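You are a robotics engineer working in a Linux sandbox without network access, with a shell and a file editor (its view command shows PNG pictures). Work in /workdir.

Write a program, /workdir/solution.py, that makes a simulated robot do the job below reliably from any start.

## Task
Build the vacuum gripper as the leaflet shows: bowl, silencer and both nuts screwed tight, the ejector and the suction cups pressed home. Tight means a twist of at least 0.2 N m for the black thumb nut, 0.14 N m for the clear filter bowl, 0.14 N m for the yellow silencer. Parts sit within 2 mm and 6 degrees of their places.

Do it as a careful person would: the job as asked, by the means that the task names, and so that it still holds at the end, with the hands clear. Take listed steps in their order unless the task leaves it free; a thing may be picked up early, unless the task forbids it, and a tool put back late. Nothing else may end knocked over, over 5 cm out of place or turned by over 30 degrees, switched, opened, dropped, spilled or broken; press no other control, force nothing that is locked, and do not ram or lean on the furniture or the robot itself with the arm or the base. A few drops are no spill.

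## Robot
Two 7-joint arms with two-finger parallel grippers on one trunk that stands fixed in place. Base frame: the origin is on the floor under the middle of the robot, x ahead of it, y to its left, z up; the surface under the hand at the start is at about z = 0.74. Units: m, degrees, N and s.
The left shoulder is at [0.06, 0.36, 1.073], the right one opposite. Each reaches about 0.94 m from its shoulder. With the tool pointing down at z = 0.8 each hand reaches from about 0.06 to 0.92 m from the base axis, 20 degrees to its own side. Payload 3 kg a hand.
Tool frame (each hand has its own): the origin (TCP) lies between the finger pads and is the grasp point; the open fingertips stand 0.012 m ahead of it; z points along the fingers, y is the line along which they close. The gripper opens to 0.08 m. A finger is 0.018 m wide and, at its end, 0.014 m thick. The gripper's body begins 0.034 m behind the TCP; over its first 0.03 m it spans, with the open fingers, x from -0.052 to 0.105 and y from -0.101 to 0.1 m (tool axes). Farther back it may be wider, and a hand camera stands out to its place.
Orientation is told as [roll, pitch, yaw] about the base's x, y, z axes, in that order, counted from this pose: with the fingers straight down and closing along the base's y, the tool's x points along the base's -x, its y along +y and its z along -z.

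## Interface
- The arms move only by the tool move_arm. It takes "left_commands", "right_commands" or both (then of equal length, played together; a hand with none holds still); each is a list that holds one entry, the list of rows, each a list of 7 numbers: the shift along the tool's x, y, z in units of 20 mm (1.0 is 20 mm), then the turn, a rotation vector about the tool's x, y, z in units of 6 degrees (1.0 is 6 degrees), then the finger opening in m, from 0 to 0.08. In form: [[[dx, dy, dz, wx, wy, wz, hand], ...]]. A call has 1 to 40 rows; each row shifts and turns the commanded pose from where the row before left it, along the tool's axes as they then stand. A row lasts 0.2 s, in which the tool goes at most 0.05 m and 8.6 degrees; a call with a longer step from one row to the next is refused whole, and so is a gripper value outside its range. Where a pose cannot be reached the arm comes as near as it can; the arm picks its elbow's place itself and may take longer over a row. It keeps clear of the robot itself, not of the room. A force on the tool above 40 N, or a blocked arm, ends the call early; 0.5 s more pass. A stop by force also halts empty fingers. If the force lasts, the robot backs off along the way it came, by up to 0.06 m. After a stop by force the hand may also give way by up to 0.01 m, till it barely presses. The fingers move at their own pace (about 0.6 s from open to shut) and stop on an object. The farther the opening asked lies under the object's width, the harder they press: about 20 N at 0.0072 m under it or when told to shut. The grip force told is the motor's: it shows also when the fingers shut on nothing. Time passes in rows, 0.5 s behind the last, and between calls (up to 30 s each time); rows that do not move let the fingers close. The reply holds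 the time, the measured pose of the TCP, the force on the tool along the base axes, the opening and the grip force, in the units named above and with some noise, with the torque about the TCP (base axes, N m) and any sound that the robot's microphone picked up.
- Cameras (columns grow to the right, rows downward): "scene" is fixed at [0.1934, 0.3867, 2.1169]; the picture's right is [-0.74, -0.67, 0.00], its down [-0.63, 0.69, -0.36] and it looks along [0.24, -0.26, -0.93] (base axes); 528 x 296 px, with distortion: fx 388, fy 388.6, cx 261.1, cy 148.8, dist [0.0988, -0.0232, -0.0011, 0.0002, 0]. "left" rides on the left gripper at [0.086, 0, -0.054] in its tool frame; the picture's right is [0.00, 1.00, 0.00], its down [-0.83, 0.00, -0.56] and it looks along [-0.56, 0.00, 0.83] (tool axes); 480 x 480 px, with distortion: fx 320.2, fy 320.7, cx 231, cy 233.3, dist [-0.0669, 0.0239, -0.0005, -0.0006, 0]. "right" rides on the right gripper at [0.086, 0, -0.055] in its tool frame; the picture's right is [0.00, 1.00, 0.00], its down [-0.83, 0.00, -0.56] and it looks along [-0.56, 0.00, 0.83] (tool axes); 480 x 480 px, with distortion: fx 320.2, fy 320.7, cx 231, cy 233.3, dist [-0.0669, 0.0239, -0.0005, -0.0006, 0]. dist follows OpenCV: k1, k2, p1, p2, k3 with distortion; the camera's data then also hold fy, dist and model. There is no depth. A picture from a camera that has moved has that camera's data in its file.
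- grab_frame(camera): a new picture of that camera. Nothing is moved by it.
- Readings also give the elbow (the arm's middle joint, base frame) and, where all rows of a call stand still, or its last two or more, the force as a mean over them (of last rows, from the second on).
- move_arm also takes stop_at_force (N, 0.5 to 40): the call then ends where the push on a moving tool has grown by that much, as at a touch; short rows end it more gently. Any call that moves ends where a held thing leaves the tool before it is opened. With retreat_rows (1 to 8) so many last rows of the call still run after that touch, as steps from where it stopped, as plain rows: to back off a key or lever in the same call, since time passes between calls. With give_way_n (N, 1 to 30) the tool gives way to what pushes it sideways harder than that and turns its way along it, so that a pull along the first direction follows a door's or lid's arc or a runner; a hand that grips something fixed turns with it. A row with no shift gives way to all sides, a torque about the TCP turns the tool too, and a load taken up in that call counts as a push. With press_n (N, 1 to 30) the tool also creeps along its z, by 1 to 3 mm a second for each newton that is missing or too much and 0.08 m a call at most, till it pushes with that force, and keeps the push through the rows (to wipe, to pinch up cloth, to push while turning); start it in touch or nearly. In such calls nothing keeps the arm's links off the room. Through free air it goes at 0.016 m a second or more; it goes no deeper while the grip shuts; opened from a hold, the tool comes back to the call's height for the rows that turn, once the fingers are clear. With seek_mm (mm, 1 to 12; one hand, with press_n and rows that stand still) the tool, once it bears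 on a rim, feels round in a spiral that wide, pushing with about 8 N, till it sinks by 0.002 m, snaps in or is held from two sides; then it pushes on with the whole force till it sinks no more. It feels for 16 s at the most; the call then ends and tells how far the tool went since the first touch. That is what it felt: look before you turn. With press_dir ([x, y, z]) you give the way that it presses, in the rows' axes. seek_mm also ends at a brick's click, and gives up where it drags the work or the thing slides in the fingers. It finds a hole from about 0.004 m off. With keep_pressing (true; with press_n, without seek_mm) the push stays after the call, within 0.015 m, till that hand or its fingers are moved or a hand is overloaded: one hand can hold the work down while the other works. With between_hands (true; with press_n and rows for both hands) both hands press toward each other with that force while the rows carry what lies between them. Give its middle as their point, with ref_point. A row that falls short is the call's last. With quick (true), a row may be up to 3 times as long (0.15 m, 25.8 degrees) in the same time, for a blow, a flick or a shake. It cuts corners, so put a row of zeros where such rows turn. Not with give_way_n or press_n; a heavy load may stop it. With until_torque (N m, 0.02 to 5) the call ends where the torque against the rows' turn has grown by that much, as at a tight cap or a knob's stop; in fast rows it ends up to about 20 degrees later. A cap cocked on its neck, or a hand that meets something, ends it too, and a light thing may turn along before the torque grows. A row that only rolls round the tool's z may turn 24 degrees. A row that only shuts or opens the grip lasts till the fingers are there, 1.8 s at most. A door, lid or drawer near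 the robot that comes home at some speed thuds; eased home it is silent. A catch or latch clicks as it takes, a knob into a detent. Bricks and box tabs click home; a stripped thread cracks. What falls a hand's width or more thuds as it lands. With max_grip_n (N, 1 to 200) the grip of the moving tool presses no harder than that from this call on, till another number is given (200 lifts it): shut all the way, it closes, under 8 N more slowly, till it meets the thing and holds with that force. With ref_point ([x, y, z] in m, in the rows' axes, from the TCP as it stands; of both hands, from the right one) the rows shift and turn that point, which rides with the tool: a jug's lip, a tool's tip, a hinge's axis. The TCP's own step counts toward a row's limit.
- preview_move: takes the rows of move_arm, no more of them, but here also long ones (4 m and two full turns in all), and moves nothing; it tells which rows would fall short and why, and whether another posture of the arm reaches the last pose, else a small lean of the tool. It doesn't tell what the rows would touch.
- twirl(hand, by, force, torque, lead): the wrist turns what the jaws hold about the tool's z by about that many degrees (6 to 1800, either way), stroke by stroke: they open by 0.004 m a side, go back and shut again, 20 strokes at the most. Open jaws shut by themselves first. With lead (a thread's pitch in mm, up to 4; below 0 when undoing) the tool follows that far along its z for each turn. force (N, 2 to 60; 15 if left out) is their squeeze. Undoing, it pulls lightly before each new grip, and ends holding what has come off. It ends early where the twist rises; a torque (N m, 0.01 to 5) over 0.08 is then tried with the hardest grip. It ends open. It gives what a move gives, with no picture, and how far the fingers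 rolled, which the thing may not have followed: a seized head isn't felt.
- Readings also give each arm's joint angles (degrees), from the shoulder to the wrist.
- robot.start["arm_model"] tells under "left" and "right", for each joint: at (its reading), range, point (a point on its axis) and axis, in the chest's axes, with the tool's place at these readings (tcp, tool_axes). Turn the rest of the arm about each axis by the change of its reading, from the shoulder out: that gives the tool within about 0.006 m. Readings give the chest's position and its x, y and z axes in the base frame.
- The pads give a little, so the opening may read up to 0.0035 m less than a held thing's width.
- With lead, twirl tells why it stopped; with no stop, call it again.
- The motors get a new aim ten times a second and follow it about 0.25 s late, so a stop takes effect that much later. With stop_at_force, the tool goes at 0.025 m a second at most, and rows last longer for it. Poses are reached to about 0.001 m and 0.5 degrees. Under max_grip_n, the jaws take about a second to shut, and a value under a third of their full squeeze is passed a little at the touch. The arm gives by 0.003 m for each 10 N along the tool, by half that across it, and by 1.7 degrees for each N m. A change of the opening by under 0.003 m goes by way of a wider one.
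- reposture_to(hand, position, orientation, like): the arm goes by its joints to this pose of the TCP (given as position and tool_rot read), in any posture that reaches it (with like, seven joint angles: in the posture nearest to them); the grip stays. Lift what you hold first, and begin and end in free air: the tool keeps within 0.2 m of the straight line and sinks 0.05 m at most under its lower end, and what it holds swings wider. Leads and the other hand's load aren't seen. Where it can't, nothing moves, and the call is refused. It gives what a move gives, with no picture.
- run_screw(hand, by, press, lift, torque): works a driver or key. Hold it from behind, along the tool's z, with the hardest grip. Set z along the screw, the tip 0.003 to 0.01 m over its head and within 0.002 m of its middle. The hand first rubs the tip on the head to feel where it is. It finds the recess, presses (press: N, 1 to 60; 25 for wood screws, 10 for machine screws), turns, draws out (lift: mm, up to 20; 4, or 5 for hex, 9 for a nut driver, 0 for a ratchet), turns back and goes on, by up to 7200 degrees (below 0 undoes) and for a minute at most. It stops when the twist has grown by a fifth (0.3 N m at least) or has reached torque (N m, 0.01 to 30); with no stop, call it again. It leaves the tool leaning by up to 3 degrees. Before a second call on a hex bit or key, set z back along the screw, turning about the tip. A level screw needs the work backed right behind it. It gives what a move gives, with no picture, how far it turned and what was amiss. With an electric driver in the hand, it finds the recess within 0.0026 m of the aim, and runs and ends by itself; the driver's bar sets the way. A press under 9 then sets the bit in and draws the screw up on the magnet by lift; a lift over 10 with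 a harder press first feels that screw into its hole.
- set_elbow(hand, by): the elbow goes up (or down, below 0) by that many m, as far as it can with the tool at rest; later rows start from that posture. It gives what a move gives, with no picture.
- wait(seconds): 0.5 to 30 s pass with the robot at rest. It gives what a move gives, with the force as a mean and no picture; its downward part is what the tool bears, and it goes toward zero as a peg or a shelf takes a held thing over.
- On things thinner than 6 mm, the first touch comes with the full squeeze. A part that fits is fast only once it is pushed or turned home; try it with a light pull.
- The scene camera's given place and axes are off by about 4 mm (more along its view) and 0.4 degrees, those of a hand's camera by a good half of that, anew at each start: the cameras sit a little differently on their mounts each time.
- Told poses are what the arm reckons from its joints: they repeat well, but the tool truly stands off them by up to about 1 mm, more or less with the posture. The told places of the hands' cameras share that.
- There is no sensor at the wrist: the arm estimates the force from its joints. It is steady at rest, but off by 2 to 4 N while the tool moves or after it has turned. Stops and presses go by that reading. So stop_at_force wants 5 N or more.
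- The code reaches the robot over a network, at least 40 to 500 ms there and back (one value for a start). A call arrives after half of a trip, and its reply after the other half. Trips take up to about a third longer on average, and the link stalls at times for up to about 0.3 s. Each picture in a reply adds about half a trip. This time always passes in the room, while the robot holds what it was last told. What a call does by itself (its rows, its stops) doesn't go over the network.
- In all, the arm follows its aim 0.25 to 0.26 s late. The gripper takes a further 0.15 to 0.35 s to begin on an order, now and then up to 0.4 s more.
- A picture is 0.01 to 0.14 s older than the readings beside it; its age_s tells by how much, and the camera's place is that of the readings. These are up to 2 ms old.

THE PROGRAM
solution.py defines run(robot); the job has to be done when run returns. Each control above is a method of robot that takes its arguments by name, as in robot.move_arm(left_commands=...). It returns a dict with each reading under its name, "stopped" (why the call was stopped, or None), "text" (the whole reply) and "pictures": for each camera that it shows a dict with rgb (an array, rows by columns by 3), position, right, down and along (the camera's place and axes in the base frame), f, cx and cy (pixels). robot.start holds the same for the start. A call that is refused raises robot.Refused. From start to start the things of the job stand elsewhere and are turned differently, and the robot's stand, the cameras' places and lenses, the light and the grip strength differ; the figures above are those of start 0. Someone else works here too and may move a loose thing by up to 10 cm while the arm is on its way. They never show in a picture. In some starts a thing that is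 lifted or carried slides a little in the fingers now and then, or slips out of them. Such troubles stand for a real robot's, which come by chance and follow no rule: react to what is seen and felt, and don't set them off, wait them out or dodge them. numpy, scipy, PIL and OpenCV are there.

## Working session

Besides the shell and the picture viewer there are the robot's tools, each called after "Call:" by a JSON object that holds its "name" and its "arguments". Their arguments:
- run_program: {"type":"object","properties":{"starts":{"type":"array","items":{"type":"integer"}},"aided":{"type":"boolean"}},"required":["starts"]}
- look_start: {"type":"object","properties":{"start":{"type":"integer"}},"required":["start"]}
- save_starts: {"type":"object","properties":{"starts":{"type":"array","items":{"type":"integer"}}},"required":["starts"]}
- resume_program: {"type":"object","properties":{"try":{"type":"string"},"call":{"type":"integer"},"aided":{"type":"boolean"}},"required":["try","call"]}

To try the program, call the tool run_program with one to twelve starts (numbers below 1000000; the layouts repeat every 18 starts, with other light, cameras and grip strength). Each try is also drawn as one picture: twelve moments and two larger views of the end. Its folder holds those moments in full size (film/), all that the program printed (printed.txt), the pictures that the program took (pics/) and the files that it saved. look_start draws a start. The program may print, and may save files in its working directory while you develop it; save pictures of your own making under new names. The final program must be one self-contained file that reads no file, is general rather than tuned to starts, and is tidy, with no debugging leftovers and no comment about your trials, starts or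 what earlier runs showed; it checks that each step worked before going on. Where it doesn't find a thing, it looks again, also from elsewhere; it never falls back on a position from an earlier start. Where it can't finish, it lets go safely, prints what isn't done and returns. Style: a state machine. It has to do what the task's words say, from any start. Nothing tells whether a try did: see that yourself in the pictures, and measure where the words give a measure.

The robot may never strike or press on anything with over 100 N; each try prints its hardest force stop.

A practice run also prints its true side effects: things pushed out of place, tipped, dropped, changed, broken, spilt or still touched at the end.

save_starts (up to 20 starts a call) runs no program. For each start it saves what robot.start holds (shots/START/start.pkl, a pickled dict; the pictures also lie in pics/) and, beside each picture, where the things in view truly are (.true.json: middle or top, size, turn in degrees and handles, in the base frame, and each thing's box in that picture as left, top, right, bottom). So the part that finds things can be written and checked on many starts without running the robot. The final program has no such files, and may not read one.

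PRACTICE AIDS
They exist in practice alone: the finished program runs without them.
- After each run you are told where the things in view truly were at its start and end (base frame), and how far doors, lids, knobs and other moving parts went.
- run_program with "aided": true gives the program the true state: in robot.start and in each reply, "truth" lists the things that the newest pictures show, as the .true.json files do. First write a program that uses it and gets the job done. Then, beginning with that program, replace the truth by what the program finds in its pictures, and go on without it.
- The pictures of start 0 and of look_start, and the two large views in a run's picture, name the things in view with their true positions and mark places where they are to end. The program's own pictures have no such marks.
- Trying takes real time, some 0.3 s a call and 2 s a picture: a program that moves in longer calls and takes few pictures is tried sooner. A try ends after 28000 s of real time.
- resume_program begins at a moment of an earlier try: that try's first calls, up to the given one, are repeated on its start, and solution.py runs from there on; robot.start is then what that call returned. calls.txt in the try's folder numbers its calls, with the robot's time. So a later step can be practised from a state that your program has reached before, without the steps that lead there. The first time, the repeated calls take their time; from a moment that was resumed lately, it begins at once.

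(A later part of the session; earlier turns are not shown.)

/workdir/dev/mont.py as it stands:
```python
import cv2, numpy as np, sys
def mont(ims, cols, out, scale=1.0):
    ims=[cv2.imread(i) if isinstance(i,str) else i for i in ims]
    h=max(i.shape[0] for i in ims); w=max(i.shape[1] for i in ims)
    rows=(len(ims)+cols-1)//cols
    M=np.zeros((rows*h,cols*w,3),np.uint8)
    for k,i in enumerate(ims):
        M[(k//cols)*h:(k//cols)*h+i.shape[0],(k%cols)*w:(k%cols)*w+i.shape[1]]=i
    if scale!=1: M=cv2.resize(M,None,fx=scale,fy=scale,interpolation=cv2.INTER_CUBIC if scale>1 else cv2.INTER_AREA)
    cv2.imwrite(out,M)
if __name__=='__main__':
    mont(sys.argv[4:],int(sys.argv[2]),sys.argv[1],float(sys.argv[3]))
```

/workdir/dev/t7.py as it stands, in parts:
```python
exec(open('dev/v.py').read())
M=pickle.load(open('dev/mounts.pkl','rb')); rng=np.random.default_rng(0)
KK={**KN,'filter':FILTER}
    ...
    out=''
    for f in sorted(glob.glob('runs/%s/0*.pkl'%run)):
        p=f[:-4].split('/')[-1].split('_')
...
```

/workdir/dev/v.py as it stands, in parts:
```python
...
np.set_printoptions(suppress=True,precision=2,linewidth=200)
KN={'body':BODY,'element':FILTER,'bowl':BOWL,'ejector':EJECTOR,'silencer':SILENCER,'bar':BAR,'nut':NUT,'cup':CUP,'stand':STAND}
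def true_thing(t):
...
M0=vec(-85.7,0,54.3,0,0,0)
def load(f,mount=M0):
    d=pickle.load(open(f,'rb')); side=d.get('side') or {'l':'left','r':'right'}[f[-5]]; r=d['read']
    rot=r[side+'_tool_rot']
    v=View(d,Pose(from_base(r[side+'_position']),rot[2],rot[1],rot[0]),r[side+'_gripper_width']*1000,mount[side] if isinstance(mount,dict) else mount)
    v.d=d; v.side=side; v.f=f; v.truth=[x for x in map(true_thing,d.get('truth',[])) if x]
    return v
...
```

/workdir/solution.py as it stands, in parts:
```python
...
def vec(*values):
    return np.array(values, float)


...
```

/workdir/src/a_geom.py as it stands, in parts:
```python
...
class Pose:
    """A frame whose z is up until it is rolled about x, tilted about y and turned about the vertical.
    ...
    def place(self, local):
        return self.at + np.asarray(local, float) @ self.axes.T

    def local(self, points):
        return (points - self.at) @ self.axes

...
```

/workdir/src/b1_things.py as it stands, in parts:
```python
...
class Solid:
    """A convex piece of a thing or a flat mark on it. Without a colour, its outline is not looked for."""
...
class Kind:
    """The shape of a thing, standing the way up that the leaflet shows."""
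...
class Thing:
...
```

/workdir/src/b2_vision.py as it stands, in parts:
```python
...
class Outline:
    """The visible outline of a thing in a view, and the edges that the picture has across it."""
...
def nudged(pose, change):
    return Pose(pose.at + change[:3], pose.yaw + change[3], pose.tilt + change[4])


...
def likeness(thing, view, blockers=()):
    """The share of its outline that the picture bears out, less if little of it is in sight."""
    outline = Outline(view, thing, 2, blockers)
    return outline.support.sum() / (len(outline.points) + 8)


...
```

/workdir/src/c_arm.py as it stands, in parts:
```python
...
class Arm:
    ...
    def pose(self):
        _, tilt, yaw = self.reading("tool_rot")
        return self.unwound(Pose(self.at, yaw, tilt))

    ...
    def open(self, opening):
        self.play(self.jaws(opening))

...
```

```bash
cd /workdir && grep -l until_torque runs/*/solution.py; for f in $(grep -l until_torque runs/*/solution.py | tail -n 3); do echo == $f; grep -n until_torque $f | cut -c1-260; grep -v '^$' $(dirname $f)/printed.txt | grep -i 'torque\|twist' | cut -c1-260 | head -n 14; done
```

```text
runs/006_start7/solution.py
== runs/006_start7/solution.py
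79:        roll(160,press_n=4,until_torque=0.25)
roll 160 {'press_n': 4, 'until_torque': 0.25} 44.3 [0.6375, 0.2118, 0.8054] [-0.1, 0.2, -168.1] F [-6.2, -0.2, 5.2] T [-0.23, -0.33, -0.03] 0.026 17.3 | body [0.634, 0.188, 0.766] -99.0 bowl 0.774 168.0  {}
roll 160 {'press_n': 4, 'until_torque': 0.25} 53.1 [0.6377, 0.2114, 0.805] [0.2, 0.1, -168.1] F [-7.2, -1.2, 4.1] T [-0.07, -0.25, -0.2] 0.0259 17.6 | body [0.634, 0.188, 0.766] -99.0 bowl 0.773 7.0  {}
roll 160 {'press_n': 4, 'until_torque': 0.25} 62.4 [0.6374, 0.2119, 0.8042] [0.1, 0.1, -167.8] F [-6.6, -1.8, 4.5] T [0.03, -0.33, -0.17] 0.0258 17.5 | body [0.634, 0.189, 0.766] -99.0 bowl 0.773 -153.0  {}
roll 160 {'press_n': 4, 'until_torque': 0.25} 71.5 [0.6375, 0.2118, 0.8035] [0.0, 0.0, -168.1] F [-7.2, 0.6, 3.6] T [-0.05, -0.38, -0.23] 0.0257 17.8 | body [0.634, 0.189, 0.766] -99.0 bowl 0.772 47.0  {}
roll 160 {'press_n': 4, 'until_torque': 0.25} 80.0 [0.6379, 0.2121, 0.803] [0.0, 0.1, -167.9] F [-5.6, 0.0, 3.0] T [0.01, -0.24, -0.18] 0.0257 17.5 | body [0.634, 0.189, 0.766] -99.0 bowl 0.771 -113.0  {}
roll 160 {'press_n': 4, 'until_torque': 0.25} 89.1 [0.6379, 0.2113, 0.8018] [-0.1, 0.2, -168.2] F [-5.3, -0.3, 6.0] T [-0.06, -0.06, -0.23] 0.0257 17.1 | body [0.634, 0.188, 0.766] -100.0 bowl 0.771 87.0  {}
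```

```bash
cd /workdir && cat > dev/t8.py <<'E'
exec(open('dev/v.py').read())
M=pickle.load(open('dev/mounts.pkl','rb')); rng=np.random.default_rng(0)
ST=[('filter',FILTER,-24,12,12),('bowl',BOWL,-24,35,30),('ejector',EJECTOR,24,12,12),('silencer',SILENCER,24,35,30),('bar',BAR,-76,30,30),('bar',BAR,76,30,30),('nut',NUT,-76,46,40),('nut',NUT,76,46,40)]
def assembly(n):
    S=list(BODY.solids)
    for _,k,x,_,z in ST[:n]:
        if k in(FILTER,EJECTOR) and n>ST.index([s for s in ST if s[1] is k][0])+1: continue
        S+=[Solid(s.colour if s.colour!='pale' else None,Pose(vec(x,0,z),90).place(s.corners)) for s in k.solids]
    return Kind('body',S)
def edgy(t,v,b):
    o=Outline(v,t,2,b); return (o.edges/np.where(o.inside,1,.15)/np.where(o.outside,.3,1))[:,abs(o.offsets)<=1].max(1).clip(0,1).mean()
for run in sys.argv[1:]:
    mt={s:M[run,s][:6]+M0 for s in('left','right')}
    out='';n=-1
    for f in sorted(glob.glob('runs/%s/0*.pkl'%run)):
        p=f[:-4].split('/')[-1].split('_')
        if p[-1] not in('high','done','screwed','holder'): continue
        v=load(f,mt)
        if p[-1]=='high': n+=1; print(out); out=p[1][:4]
        _,k,x,rest,seat=ST[n]; B=[t for t in v.truth if t.kind is BODY][0]; bl=[]
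        if p[-1]=='high': bl=[min((t for t in v.truth if t.kind is k),key=lambda t:np.linalg.norm(t.middle-v.hand.at))]
        A=assembly(n); R=[fit(Thing(A,nudged(B.pose,rng.uniform(-3,3,5)*(1,1,0,.7,0))),[v],(4,4,.7,3,0),bl,reach=16) for _ in range(4)]
        E=np.array([B.pose.local(r.pose.place((x,0,0)))-(x,0,0) for r in R]); b=R[0]
        out+=' |%s%s %s~%.1f %.2f'%(p[-1][:2],v.side[0].upper(),E.mean(0).round(1),np.ptp(E,axis=0).max(),likeness(b,v,bl))
        if p[-1]!='holder':
            z=seat if p[-1]=='screwed' else rest
            t=fit(Thing(k,Pose(b.pose.place((x,0,seat+2)),b.pose.yaw+90)),[v],(.2,.2,5,2*(k is BAR),0),[b]+bl)
            out+=' dz%.1f L%.2f'%(b.pose.local(t.pose.at)[2]-z,likeness(t,v,[b]+bl))+(' e%.2f'%edgy(t,v,[b]+bl) if k.colour=='pale' else '')
    print(out)
E
python dev/t8.py 017_start36 018_start37 018_start41 018_start48 018_start50
```

```text
filt |hiL [ 0.6 -0.4 -0.3]~0.1 0.78 dz6.4 L0.17 e0.37 |doL [ 0.6 -0.4 -0.1]~0.0 0.79 dz0.1 L0.17 e0.97
bowl |hiR [0.2 0.1 0.1]~0.1 0.81 dz2.4 L0.01 e0.36 |doR [ 0.1 -0.1 -0.1]~0.1 0.82 dz-0.3 L0.00 e0.87 |hoR [ 0.4 -0.1  0.1]~0.1 0.75 |scL [ 0.1  0.  -0.3]~0.1 0.69 dz0.6 L0.11 e0.72
ejec |hiR [ 0.5  0.5 -0.1]~0.0 0.80 dz1.3 L0.00 |doR [ 0.5  0.8 -0.1]~0.0 0.79 dz1.4 L0.65
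sile |hiR [0.4 0.7 0.1]~0.1 0.83 dz-4.7 L0.01 |doR [0.4 0.7 0.1]~0.0 0.60 dz-0.3 L0.90 |hoL [0.5 0.4 0.3]~0.1 0.66 |scR [-0.   0.7 -0.2]~0.1 0.55 dz4.5 L0.92
bar |hiL [ 0.4 -0.3 -0.2]~0.0 0.62 dz2.0 L0.00 |doL [ 0.2 -0.2  0.2]~0.1 0.60 dz-0.1 L0.74
bar |hiL [0.4 0.7 0.2]~0.1 0.49 dz2.0 L0.00 |doL [0.5 1.  0.2]~0.2 0.56 dz-0.3 L0.80
nut |hiL [ 0.6 -0.1 -0.6]~0.1 0.74 dz-0.6 L0.00 |doL [ 0.3  1.  -0.2]~0.1 0.71 dz-0.9 L0.82 |hoR [-0.4  0.9 -0.4]~0.1 0.69 |scL [ 0.4 -0.  -0.3]~0.1 0.72 dz-0.8 L0.83
nut |hiL [ 0.4 -0.  -0.3]~0.0 0.64 dz0.9 L0.00 |doL [-0.1 -0.5 -0.2]~0.0 0.63 dz-0.6 L0.49 |hoL [ 0.1 -0.  -0.3]~0.2 0.68

filt |hiL [ 0.7 -0.2 -0.1]~0.0 0.80 dz9.5 L0.00 e0.20 |doL [ 0.4 -0.  -0.1]~0.0 0.81 dz-0.2 L0.00 e0.97
bowl |hiR [ 0.5 -0.4 -0.2]~0.1 0.77 dz9.2 L0.11 e0.32 |doR [ 0.6 -0.5 -0.3]~0.0 0.67 dz0.1 L0.14 e0.89 |hoL [ 0.3 -0.1 -0.6]~0.1 0.80 |scR [ 0.4  0.  -0.2]~0.0 0.69 dz0.8 L0.12 e0.77
ejec |hiL [ 0.4  0.3 -0.1]~0.1 0.81 dz5.7 L0.03 |doL [ 0.2  0.8 -0.1]~0.0 0.80 dz0.0 L0.72
sile |hiR [ 0.6  0.4 -0.1]~0.0 0.77 dz-5.7 L0.00 |doR [ 0.2  0.1 -0.1]~0.0 0.57 dz-0.2 L0.90 |hoR [-0.1  0.1 -0.1]~0.1 0.61

filt |hiR [-0.  -0.8  1.8]~0.0 0.81 dz11.0 L0.00 e0.37 |doR [-0.5 -0.9  1.6]~0.1 0.82 dz6.3 L0.00 e0.71
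bowl |hiR [-0.6 -0.7  1.6]~0.0 0.80 dz3.8 L0.01 e0.30 |doR [-0.6 -0.6  1.7]~0.0 0.82 dz-0.2 L0.03 e0.75 |hoR [-0.  -0.4  1.2]~0.1 0.69 |scL [ 0.3 -0.4 -0.4]~0.1 0.69 dz0.7 L0.13 e0.72
ejec |hiR [-0.3 -0.2  1.5]~0.1 0.74 dz-3.9 L0.00 |doR [-0.2 -0.4  1.5]~0.0 0.75 dz-0.2 L0.77
sile |hiR [-0.1 -0.5  1.5]~0.0 0.77 dz-4.8 L0.00 |doR [-0.4 -0.3  1.6]~0.0 0.50 dz-0.4 L0.70 |hoL [ 0.3 -0.2 -0.2]~0.1 0.61 |scR [-0.7 -0.2  1.4]~0.0 0.59 dz0.1 L0.92
bar |hiL [-0.5 -0.  -0.2]~0.1 0.65 dz2.0 L0.00 |doL [-0.7  0.1  0. ]~0.1 0.65 dz-0.1 L0.67
bar |hiL [-0.5  0.5 -0.3]~0.0 0.73 dz3.7 L0.00 |doL [-0.4  0.3 -0.2]~0.1 0.70 dz-0.3 L0.74
nut |hiL [ 0.1 -0.  -0.6]~0.1 0.83 dz-0.0 L0.00 |doL [ 0.  -0.7 -0.7]~0.1 0.78 dz-0.8 L0.85 |hoR [-0.7 -0.2  0.9]~0.1 0.75 |scL [-0.  -0.3 -0.7]~0.0 0.80 dz-0.9 L0.78
nut |hiL [-0.1 -0.9 -0.5]~0.0 0.75 dz-0.5 L0.00 |doL [-0.  -0.8 -0.2]~0.0 0.75 dz-1.0 L0.82 |hoL [-0.1 -1.1 -0.1]~0.0 0.80

filt |hiR [-0.8 -1.2 -0.9]~0.0 0.82 dz11.3 L0.09 e0.33 |doR [-0.7 -0.8 -0.7]~0.0 0.83 dz3.5 L0.00 e0.78
bowl |hiR [-0.6 -1.  -0.8]~0.0 0.82 dz-4.1 L0.04 e0.53 |doR [-0.9 -1.  -1. ]~0.0 0.83 dz-0.1 L0.02 e0.91 |hoR [-0.4 -0.9 -0.9]~0.1 0.80 |scL [-1.1 -0.6 -1. ]~0.0 0.69 dz0.8 L0.14 e0.71
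ejec |hiL [-1.4 -0.  -0.7]~0.1 0.80 dz6.1 L0.03 |doL [-1.2 -0.3 -0.5]~0.0 0.78 dz0.4 L0.68
sile |hiR [-0.4 -0.5 -0.9]~0.0 0.77 dz-5.4 L0.00 |doR [ 0.1 -1.3 -0.9]~0.1 0.58 dz-0.0 L0.90 |hoL [-0.3 -1.2 -1.2]~0.1 0.62 |scR [-0.4 -0.3 -1. ]~0.1 0.60 dz0.5 L0.92
bar |hiL [-1.3 -0.8 -0.9]~0.1 0.60 dz2.0 L0.00 |doL [-1.1 -0.6 -0.8]~0.1 0.65 dz0.6 L0.80
bar |hiL [-0.8  0.7  0.3]~0.0 0.71 dz2.0 L0.00 |doL [-1.   0.5  0.1]~0.1 0.74 dz14.9 L0.25
nut |hiL [-0.8 -0.3 -1.2]~0.1 0.74 dz-0.2 L0.00 |doL [-0.6 -0.3 -1.2]~0.0 0.65 dz-0.5 L0.78 |hoR [ 1.8 -1.5 -0.2]~0.1 0.72

filt |hiL [ 0.1 -0.5 -0.5]~0.1 0.80 dz5.4 L0.13 e0.35 |doL [ 0.2 -0.5 -0.4]~0.1 0.78 dz0.0 L0.21 e0.97
bowl |hiR [-0.5  0.6  0.1]~0.0 0.81 dz2.2 L0.03 e0.37 |doR [-0.5  0.1  0. ]~0.1 0.83 dz-5.7 L0.00 e0.77 |hoR [-0.3  0.1 -0. ]~0.1 0.78 |scL [ 0.8 -1.2 -0.5]~0.0 0.69 dz0.6 L0.14 e0.74
ejec |hiL [ 0.6 -0.8 -0.4]~0.0 0.80 dz7.4 L0.00 |doL [ 0.6 -0.9 -0.5]~0.0 0.78 dz-0.3 L0.64
sile |hiL [ 0.5 -0.9 -0.4]~0.0 0.79 dz-5.0 L0.02 |doL [ 0.8 -0.5 -0.3]~0.0 0.57 dz-0.2 L0.92 |hoL [ 0.4 -1.  -0.7]~0.1 0.61 |scR [-0.2  0.7 -0.1]~0.1 0.60 dz0.2 L0.90
bar |hiL [ 0.2 -0.6 -0.4]~0.1 0.68 dz2.0 L0.00 |doL [ 0.  -0.6 -0.2]~0.1 0.67 dz-0.2 L0.86
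bar |hiL [0.5 0.  0. ]~0.1 0.71 dz2.0 L0.00 |doL [ 0.5 -0.1  0. ]~0.1 0.71 dz0.0 L0.83
nut |hiL [ 0.6 -0.8 -0.6]~0.1 0.82 dz-0.6 L0.00 |doL [ 0.5 -0.4 -0.7]~0.0 0.76 dz-0.7 L0.81 |hoR [-0.6  0.1 -0.1]~0.1 0.76 |scL [ 0.7 -1.2 -0.6]~0.1 0.78 dz-0.7 L0.80
nut |hiL [-0.2 -0.8 -0.4]~0.1 0.76 dz-0.8 L0.00 |doL [-0.1 -0.7 -0.4]~0.1 0.74 dz-1.0 L0.79 |hoL [-0.5 -1.1 -0.7]~0.0 0.83
```

```bash
cd /workdir && grep -h '^lowered' runs/017_start36/printed.txt runs/018_start*/printed.txt | awk '{l=$0; sub(/.*\| /,"",l); print l, $2,$3}' | sed 's/yaw.*t0//' | sort | paste - - - ; python - <<'E'
import pickle,glob
for n in range(6):
    r=pickle.load(open('runs/013_start18/s%dl.pkl'%n,'rb'))['read']; print(r['t'],r['left_position'],r['left_tool_rot'],r['right_position'],r['left_joint angles'],r['right_joint angles'])
import numpy as np
P=np.array([[*d['left_position'],*d['right_position'],*d['left_tool_rot'],*d['chest position']] for d in (pickle.load(open('shots/%d/start.pkl'%i,'rb')) for i in range(18))]); print(P.min(0),P.max(0))
E
grep -A8 -m2 'lowered.*ejector' runs/018_start41/printed.txt | cut -c1-170; grep 'BODY' runs/01[78]*/printed.txt
```

```text
bar rel [-76.    0.7] foot 33  3.3 l	bar rel [-76.   -0.3] foot 30  0.0 l	bar rel [-76.   -0.7] foot 30  -0.3 l
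bar rel [-76.9   1. ] foot 30  0.0 l	bar rel [75.7 -0.3] foot 30  0.1 l	bar rel [76.   0.3] foot 30  0.1 l
bar rel [76.   0.7] foot 30  -0.3 l	bar rel [77.  -0.7] foot 52  22.4 l	bowl rel [-22.5   0.3] foot 37  3.8 r
bowl rel [-24.   0.] foot 35  -0.4 r	bowl rel [-24.   0.] foot 35  -0.8 r	bowl rel [-24.   0.] foot 38  2.9 r
bowl rel [-24.5   0.8] foot 37  2.2 r	ejector rel [24.   0.4] foot 17  4.5 r	ejector rel [24.   0.8] foot 17  5.0 l
ejector rel [24. -0.] foot 35  23.1 l	ejector rel [24.3  0.8] foot 16  4.0 l	ejector rel [24.5 -0.3] foot 16  3.8 r
element rel [-23.   0.] foot 12  0.0 l	element rel [-23.4  -0. ] foot 12  -0.3 l	element rel [-24.   0.] foot 12  -0.2 l
element rel [-24.   0.] foot 12  0.5 r	element rel [-24.5   0.8] foot 36  24.6 r	nut rel [-76.   -0.3] foot 46  -0.4 l
nut rel [-76.   -0.3] foot 46  0.0 l	nut rel [-76.   -0.7] foot 46  -0.1 l	nut rel [-76.7   0.1] foot 46  0.1 l
nut rel [76. -0.] foot 46  -0.2 l	nut rel [76.1 -0.3] foot 52  5.4 l	nut rel [76.7 -0.1] foot 51  5.7 l
silencer rel [23.  -0.2] foot 38  3.0 l	silencer rel [23.3  0.5] foot 38  2.9 r	silencer rel [23.4  0.4] foot 35  -0.5 r
silencer rel [24.  -0.6] foot 38  3.0 r	silencer rel [24. -0.] foot 35  -0.3 r	
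2.6 [0.7014, 0.1998, 1.028] [0.2, 4.8, 0.0] [0.7005, -0.3004, 1.0283] [7.6, 24.8, 7.5, 89.9, -2.2, 70.2, 15.4] [6.4, 21.3, -1.4, 95.0, 1.1, 68.4, 4.8]
5.8 [0.7009, 0.4797, 1.0287] [0.0, 4.9, -0.1] [0.7006, -0.0496, 1.0279] [-9.7, 23.0, -0.7, 92.3, -0.7, 69.5, -10.2] [21.9, 35.1, 4.8, 73.5, -0.7, 75.7, 26.3]
9.0 [0.5752, 0.3197, 1.0217] [-0.1, 9.8, 0.1] [0.5746, -0.1498, 1.0215] [-0.9, 3.1, 5.1, 120.5, 0.6, 66.2, 4.1] [17.0, 9.2, 4.4, 112.6, 3.0, 67.4, 20.1]
12.2 [0.5752, 0.0794, 1.0214] [-0.1, 9.8, 0.1] [0.575, -0.38, 1.0218] [13.0, 14.5, 15.4, 106.0, 1.0, 68.5, 28.0] [4.1, 2.9, -6.2, 120.7, -0.1, 66.2, -2.1]
15.4 [0.4328, 0.1695, 1.0181] [-0.2, 11.8, 0.0] [0.4322, -0.3, 1.0188] [10.9, -12.8, 13.7, 138.8, 8.8, 64.7, 19.5] [8.8, -19.2, -0.3, 145.3, 1.7, 65.6, 7.8]
18.6 [0.4325, 0.419, 1.0184] [-0.1, 11.9, 0.0] [0.4326, -0.0503, 1.0188] [-3.5, -19.2, -4.6, 145.2, -3.3, 65.7, -6.1] [21.0, -2.2, 16.2, 127.6, 8.5, 64.3, 33.0]
[ 4.5180e-01  1.2410e-01  9.9160e-01  4.7800e-01 -3.5960e-01  1.0003e+00
  0.0000e+00 -1.0000e-01  0.0000e+00 -1.0000e-04 -2.0000e-04  1.0728e+00] [ 6.5370e-01  3.4000e-01  1.0846e+00  6.3440e-01 -3.6700e-02  1.0918e+00
  1.0000e-01  1.0000e-01  1.0000e-01  2.0000e-04  2.0000e-04  1.0732e+00]
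lowered 3.8 r 220.5 [545.7  73.6  61.2] F [-0.5  0.2 -0.8] Tz 0.13 w 11.0 g 28  | ejector rel [24.5 -0.3] foot 16 yaw 74 tilt 0 body [0.551, 0.099] -101 t0
  press 3.9 r 221.5 [545.7  73.6  61.3] F [-0.6 -0.4  1.6] Tz 0.12 w 11.0 g 28  | ejector rel [24.5 -0.3] foot 16 yaw 74 tilt 0 body [0.551, 0.099] -101 t0
  press 3.8 r 222.3 [545.6  73.4  61.2] F [-0.7  1.9  4.7] Tz 0.12 w 11.0 g 28  | ejector rel [24.5 -0.3] foot 16 yaw 74 tilt 0 body [0.551, 0.099] -101 t0
  press 3.8 r 223.1 [545.6  73.4  61.2] F [-2.1  1.5  8.9] Tz 0.13 w 11.0 g 28  | ejector rel [24.5 -0.3] foot 16 yaw 74 tilt 0 body [0.551, 0.099] -101 t0
  press 1.7 r 223.8 [545.5  73.2  59.1] F [1.4 4.3 9. ] Tz 0.16 w 11.0 g 28  | ejector rel [24.5 -0.3] foot 14 yaw 74 tilt 1 body [0.551, 0.099] -101 t0
  press -0.1 r 224.6 [545.5  73.4  57.3] F [2.  2.7 9. ] Tz 0.07 w 11.0 g 28 snap | ejector rel [24.5 -0.3] foot 12 yaw 74 tilt 1 body [0.551, 0.099] -101 t0
  press -0.2 r 225.4 [545.5  73.4  57.2] F [ 1.7  2.1 12.1] Tz 0.08 w 11.0 g 28  | ejector rel [24.5 -0.3] foot 12 yaw 74 tilt 1 body [0.551, 0.099] -101 t0
done r 229.6 [545.4  73.6 106. ] F [ 1.3  0.  -0.6] Tz 0.15 w 20.0 g 0  | ejector rel [24.5 -0.3] foot 12 yaw 74 tilt 0 body [0.551, 0.099] -101 t0
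PLAN silencer right [818.  -6.  41.] 30.000000000000014 -18 room 35
runs/017_start36/printed.txt:BODY to [370. 100.   0.] -90.0
runs/018_start37/printed.txt:BODY to [390. 190.   0.] 70.0
runs/018_start41/printed.txt:BODY to [550. 100.   0.] -100.0
runs/018_start48/printed.txt:BODY to [340.   0.   0.] -90.0
runs/018_start50/printed.txt:BODY to [420. -20.   0.] -90.0
```

```bash
cd /workdir && grep -h '^hold\|allow' runs/017_start36/printed.txt runs/018_start*/printed.txt | cut -c1-110 | paste - - | sed 's/  */ /g'; grep -v '^$' runs/018_start37/printed.txt | tail -n 5 | cut -c1-250; python - <<'E'
import pickle,glob
for f in glob.glob('runs/018_start37/*blocked.pkl')[:1]:
    r=pickle.load(open(f,'rb'))['read']; print({k:v for k,v in r.items() if 'joint' in k or 'elbow' in k})
E
```

```text
hold r 111.6 [371.2 20.7 57.1] F [-0.3 -0.9 2.1] Tz 0.22 w 5.5 g 28 | bowl rel [-24. 0.] foot 35 yaw 55 	hold l 288.9 [372. 177.6 57.7] F [-1.2 1.6 -0.6] Tz 0.02 w 5.1 g 28 | silencer rel [24. 0.4] foot 35 yaw
hold r 491.8 [370.5 18.7 57.5] F [-3.2 -2.3 -2.2] Tz -0.07 w 5.5 g 28 | nut rel [-76. 0.] foot 46 yaw 127	hold l 668.6 [370.8 176.4 57.1] F [-2.5 2.7 -2.9] Tz 0.1 w 23.8 g 28 | nut rel [-76. 0.] foot 40 yaw 80 t
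hold -42 [ 6.6 18.1 -4.2 146.7 59.5 49.3 -161.2] l 126.4 [417.2 264.8 49.3] F [1.6 0.3 2.3] Tz -0.	 allow [160.0, -230.0]
hold -42 [ 101.4 39.1 -39.4 126.3 141.2 28.9 -129. ] r 296.6 [361.1 118.1 47.8] F [ 1.3 -0.7 0.1] Tz 	 allow [130.0, -10.0]
hold -42 [-15.5 55.1 53.8 125.3 31.7 -7.8 -97.5] r 116.0 [535.9 21.5 48.8] F [-2.4 1.7 -0.4] Tz -0.35 w	 allow [170.0, 0.0]
hold -30 [ -5.7 31.2 20.8 126.2 40.6 30. -125.4] l 275.9 [566.3 176.5 47.8] F [3.5 3.2 1.9] Tz -0.	 allow [180.0, -200.0]
hold -28 [ 4.8 39.1 33.4 125.2 20.3 1.9 -70. ] r 454.0 [534. 20.4 56.5] F [-0.1 -0.9 0.6] Tz -0.04 w	 allow [170.0, -240.0]
hold -28 [ -3.6 29.4 18.9 126.3 37.8 31. -122.5] l 599.0 [568.3 177.3 58.1] F [-0.9 2.9 -1.4] Tz 	 allow [190.0, -200.0]
hold -42 [ 33.4 15.7 5.3 151.7 115.5 34. -163.7] r 127.1 [341.3 -78.4 48.3] F [ 0.2 -3.5 -1.7] Tz 	 allow [210.0, -200.0]
hold -42 [ 10.2 17.7 27.2 150.9 114.4 28.5 -167.1] l 296.7 [342.6 79. 49.3] F [-0.3 -0.3 1. ] Tz 	 allow [200.0, -210.0]
hold -42 [ 2.7 22.1 26.3 143.5 97.1 27.7 -157.3] r 129.6 [419.7 -99.5 49.7] F [-3.1 -0.4 -0.7] Tz 	 allow [210.0, -210.0]
hold -30 [-22.1 37.9 52.4 148.5 13.9 -4.5 -85.3] l 272.3 [424.7 59.6 49.3] F [-0.6 0.7 -3.2] Tz 0.04 w 	 allow [180.0, -200.0]
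hold -28 [ -19.8 30.7 55.6 146.7 67.4 -1.2 -127. ] r 452.2 [419.1 -98.2 55.8] F [-0.1 0.5 -0.7] Tz 	 allow [200.0, -200.0]
hold -28 [-21.8 35.3 51.5 149.2 7.2 -3.3 -77.4] l 599.7 [424.5 60.6 57. ] F [1.2 2.2 0. ] Tz -0.27 w 23	 allow [220.0, -200.0]
hold -42 [ 101.4   39.1  -39.4  126.3  141.2   28.9 -129. ] r 296.6 [361.1 118.1  47.8] F [ 1.3 -0.7  0.1] Tz 0.24 w 5.4 g 28  | silencer rel [23.4  0.4] foot 35 yaw 144 tilt 0 body [0.389, 0.192] 69 t0
   allow [130.0, -10.0]
BLOCKED stopped in row 2 (left hand): the arm was blocked (arm near the other arm); the commanded pose is now the measured one
at l 307.0 [397.9 213.7  76.3] F [-0.1 -0.2  0.4] Tz -0.02 w 34.2 g 0  
at r 296.6 [361.1 118.1  47.8] F [ 1.3 -0.7  0.1] Tz 0.24 w 5.4 g 28  
{'left_joint angles': [-14.2, -46.0, -1.6, 166.5, -1.4, 59.7, -14.7], 'left_elbow': [-0.106, 0.3209, 1.3521], 'right_joint angles': [101.4, 39.1, -39.4, 126.3, 141.2, 28.9, -129.0], 'right_elbow': [0.0619, -0.106, 1.278], "right joints allow a turn about the tool's z of": [300.0, -120.0]}
```

```bash
cd /workdir; ls; ls src dev runs; cat src/a_geom.py src/b1_things.py
```

```text
dev
pics
runs
shots
solution.py
src
start0
view
dev:
base.py
base2.py
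bundle.py
cam.py
exp1.py
exp2.py
layouts.pkl
layouts.py
mont.py
mounts.pkl
old_a_geom.py
old_c_arm.py
sv.sh
t1.py
t2.py
t3.py
t4.py
t5.py
t6.py
t7.py
t8.py
v.py

runs:
002_start1
003_start0
004_start0
005_start7
006_start7
007_start7
008_start0
008_start1
008_start2
008_start6
008_start7
008_start9
009_start0
010_start0
011_start0
012_start0
013_start18
013_start19
013_start20
013_start21
013_start22
013_start23
013_start24
013_start25
013_start26
014_start27
014_start28
014_start29
014_start30
014_start31
014_start32
014_start33
014_start34
014_start35
015_start0
016_start36
017_start36
018_start37
018_start41
018_start48
018_start50
019_start0

src:
a_geom.py
b1_things.py
b2_vision.py
c_arm.py
"""Builds the vacuum gripper of the leaflet with two arms.

Lengths are in mm and angles in degrees. Places are in the base frame, but with z = 0 on the table.
"""
from dataclasses import dataclass, replace
from functools import cached_property
from itertools import product

import cv2
import numpy as np
from scipy.spatial import ConvexHull
from scipy.spatial.transform import Rotation

TABLE_HEIGHT = 740.0
UP = np.array([0.0, 0.0, 1.0])


# ---------------------------------------------------------------- geometry

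def vec(*values):
    return np.array(values, float)


def from_base(position):
    return 1000 * np.asarray(position, float) - TABLE_HEIGHT * UP


def heading(yaw):
    return vec(np.cos(np.radians(yaw)), np.sin(np.radians(yaw)), 0)


def bearing(direction):
    return np.degrees(np.arctan2(direction[1], direction[0]))


def wrap(angle, middle=0.0, period=360.0):
    return (angle - middle + period / 2) % period - period / 2 + middle


def apart(a, b):
    """Distance seen from above."""
    return np.linalg.norm(np.subtract(a[..., :2], b[..., :2]), axis=-1)


def box_distance(points, low, high):
    return np.linalg.norm(np.maximum(0, np.maximum(np.subtract(low, points), points - high)), axis=-1)


@dataclass(frozen=True, eq=False)
class Pose:
    """A frame whose z is up until it is rolled about x, tilted about y and turned about the vertical.

    A hand's frame sits at the TCP: x away from the camera, y along the jaws, z toward the wrist.
    A thing's frame sits in the middle of its foot, with x along its length.
    """
    at: np.ndarray
    yaw: float = 0.0
    tilt: float = 0.0
    roll: float = 0.0

    @cached_property
    def axes(self):
        return Rotation.from_euler("xyz", (self.roll, self.tilt, self.yaw), degrees=True).as_matrix()

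    def place(self, local):
        return self.at + np.asarray(local, float) @ self.axes.T

    def local(self, points):
        return (points - self.at) @ self.axes

    def shifted(self, by):
        return replace(self, at=self.at + by)

    def at_height(self, z):
        return replace(self, at=vec(*self.at[:2], z))

    def turned(self, by):
        return replace(self, yaw=self.yaw + by)

    def toward(self, other, share):
        return Pose(self.at + share * (other.at - self.at), self.yaw + share * (other.yaw - self.yaw),
                    self.tilt + share * (other.tilt - self.tilt))

    def carrying(self, hold):
        """Pose of a thing that sits at `hold` in this hand."""
        return Pose(self.place(hold.at), self.yaw, self.tilt + hold.tilt)

    def hand_for(self, hold):
        """Pose of the hand that has this thing at `hold`."""
        hand = Pose(self.at, self.yaw, self.tilt - hold.tilt)
        return hand.shifted(-hand.axes @ hold.at)

# ---------------------------------------------------------------- things

class Solid:
    """A convex piece of a thing or a flat mark on it. Without a colour, its outline is not looked for."""

    def __init__(self, colour, corners):
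        self.colour, self.corners = colour, np.array(corners, float)
        self.flat = np.ptp(self.corners, axis=0).min() == 0
        if not self.flat:
            self.planes = np.unique(ConvexHull(self.corners).equations.round(6), axis=0)

    def hides(self, eye, points):
        """Whether the lines of sight to these points pass through the piece."""
        outside = self.planes[:, :3] @ eye + self.planes[:, 3] + 0.15
        slope = (points - eye) @ self.planes[:, :3].T + 1e-9
        crossing = -outside / slope
        return np.where(slope < 0, crossing, 0).max(axis=1) < np.where(slope > 0, crossing, 1).min(axis=1)


def drum(colour, *profile, x=0.0, y=0.0, sides=24):
    """A round piece, from pairs of radius and height."""
    rim = np.array([heading(360 * i / sides) for i in range(sides)])
    return Solid(colour, np.vstack([radius * rim + (x, y, z) for radius, z in profile]))


def brick(colour, xs, ys, zs):
    return Solid(colour, list(product(xs, ys, zs)))


class Kind:
    """The shape of a thing, standing the way up that the leaflet shows."""

    def __init__(self, name, solids, width=0.0, grip=0.0, period=0):
        self.name, self.solids, self.colour = name, solids, solids[0].colour
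        self.width = width      # between the jaws
        self.grip = grip        # height at which the pads' middle takes it
        self.period = period    # turn after which it looks the same; 0 if it is round
        self.corners = np.vstack([solid.corners for solid in solids])
        self.height = self.corners[:, 2].max()
        self.span = np.ptp(self.corners, axis=0).max()

    def stances(self, length, toppled):
        """Yaws and tilts in which it may be found, given the direction in which it looks longest."""
        return [(length + turn, 0) for turn in range(0, max(1, self.period), 180)]

    def resting(self, middle, yaw=0.0, tilt=0.0):
        """Its pose on the table, with its middle over a given place."""
        axes = Pose(middle, yaw, tilt).axes
        foot = middle - axes[:, 2] * self.height / 2
        return Pose(foot, yaw, tilt).at_height(-(self.corners @ axes[2]).min())


PORT, STUD, FITTING = 24.0, 76.0, 60.0      # from the middle of the body or bar
BOTH = (-1, 1)

BODY = Kind("body", [
    brick("pale", (-60, 60), (-48, 48), (5.8,)),
    brick("pale", (-92, 92), (-20, 20), (30,)),
    drum("red", (17.4, 30), x=PORT),
    drum("pale", (13.6, 30), x=PORT),
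    *(drum("black", (3.1, 5.8), x=48 * s, y=38 * t) for s in BOTH for t in BOTH),
    brick(None, (-60, 60), (-48, 48), (0, 5.8)),
    brick(None, (-92, 92), (-20, 20), (6, 30)),
    *(brick(None, (s * x, s * (x + 6)), (-20.5, 20.5), (29, 35)) for s in BOTH for x in (60, 86.5)),
    *(drum(None, (10, 30), (10, 38), x=s * PORT) for s in BOTH),
    *(drum(None, (3, 30), (3, 53), x=s * STUD, sides=6) for s in BOTH)], width=40, grip=18, period=360)
FILTER = Kind("filter element", [drum("pale", (5.2, 0), (5.9, 1), (5.9, 47), (5.2, 48))], width=12, grip=40)
BOWL = Kind("filter bowl", [drum("pale", (13.5, 0), (12.9, 34), (11.3, 36))], width=26, grip=28)
EJECTOR = Kind("ejector", [drum("red", (5, 0), (5.8, 1), (5.8, 47), (5, 48))], width=12, grip=40)
SILENCER = Kind("silencer", [drum("yellow", (13.4, 0), (12.9, 44), (11.2, 46))], width=26, grip=36)
BAR = Kind("cross bar", [
    brick("red", (-70, 70), (-10, 10), (0, 9.7)),
    *(drum(None, (8, 10), (8, 17), x=s * FITTING, sides=12) for s in BOTH),
    *(drum(None, (4, 17), (4, 27), x=s * FITTING, sides=12) for s in BOTH)], width=20, grip=11, period=180)
NUT = Kind("thumb nut", [
    drum("black", (12.3, 7.5), (12.3, 16)),
    drum("black", (6, 0), (6, 7.5))], width=24.5, grip=11)
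CUP = Kind("suction cup", [
    drum("blue", (8, 17), (15.1, 23), (15.1, 23.7)),
    drum("blue", (8, 10), (13.3, 13.4), (8, 17)),
    drum("blue", (7.9, 0), (7.9, 10))], width=28, grip=13)
STAND = Kind("stand", [brick("black", (-48, 48), (-25, 25), (0, 18))], period=180)
LEAFLET = Kind("leaflet", [Solid("pale", [(x, 210 * s, z) for x, z in ((0, 0), (135, 265), (195, 0)) for s in BOTH])])


@dataclass(eq=False)
class Thing:
    kind: Kind
    pose: Pose

    @property
    def middle(self):
        return self.pose.place(UP * self.kind.height / 2)

    def hides(self, eye, points):
        eye, points = self.pose.local(eye), self.pose.local(points)
        return np.any([solid.hides(eye, points) for solid in self.kind.solids if not solid.flat], axis=0)
```

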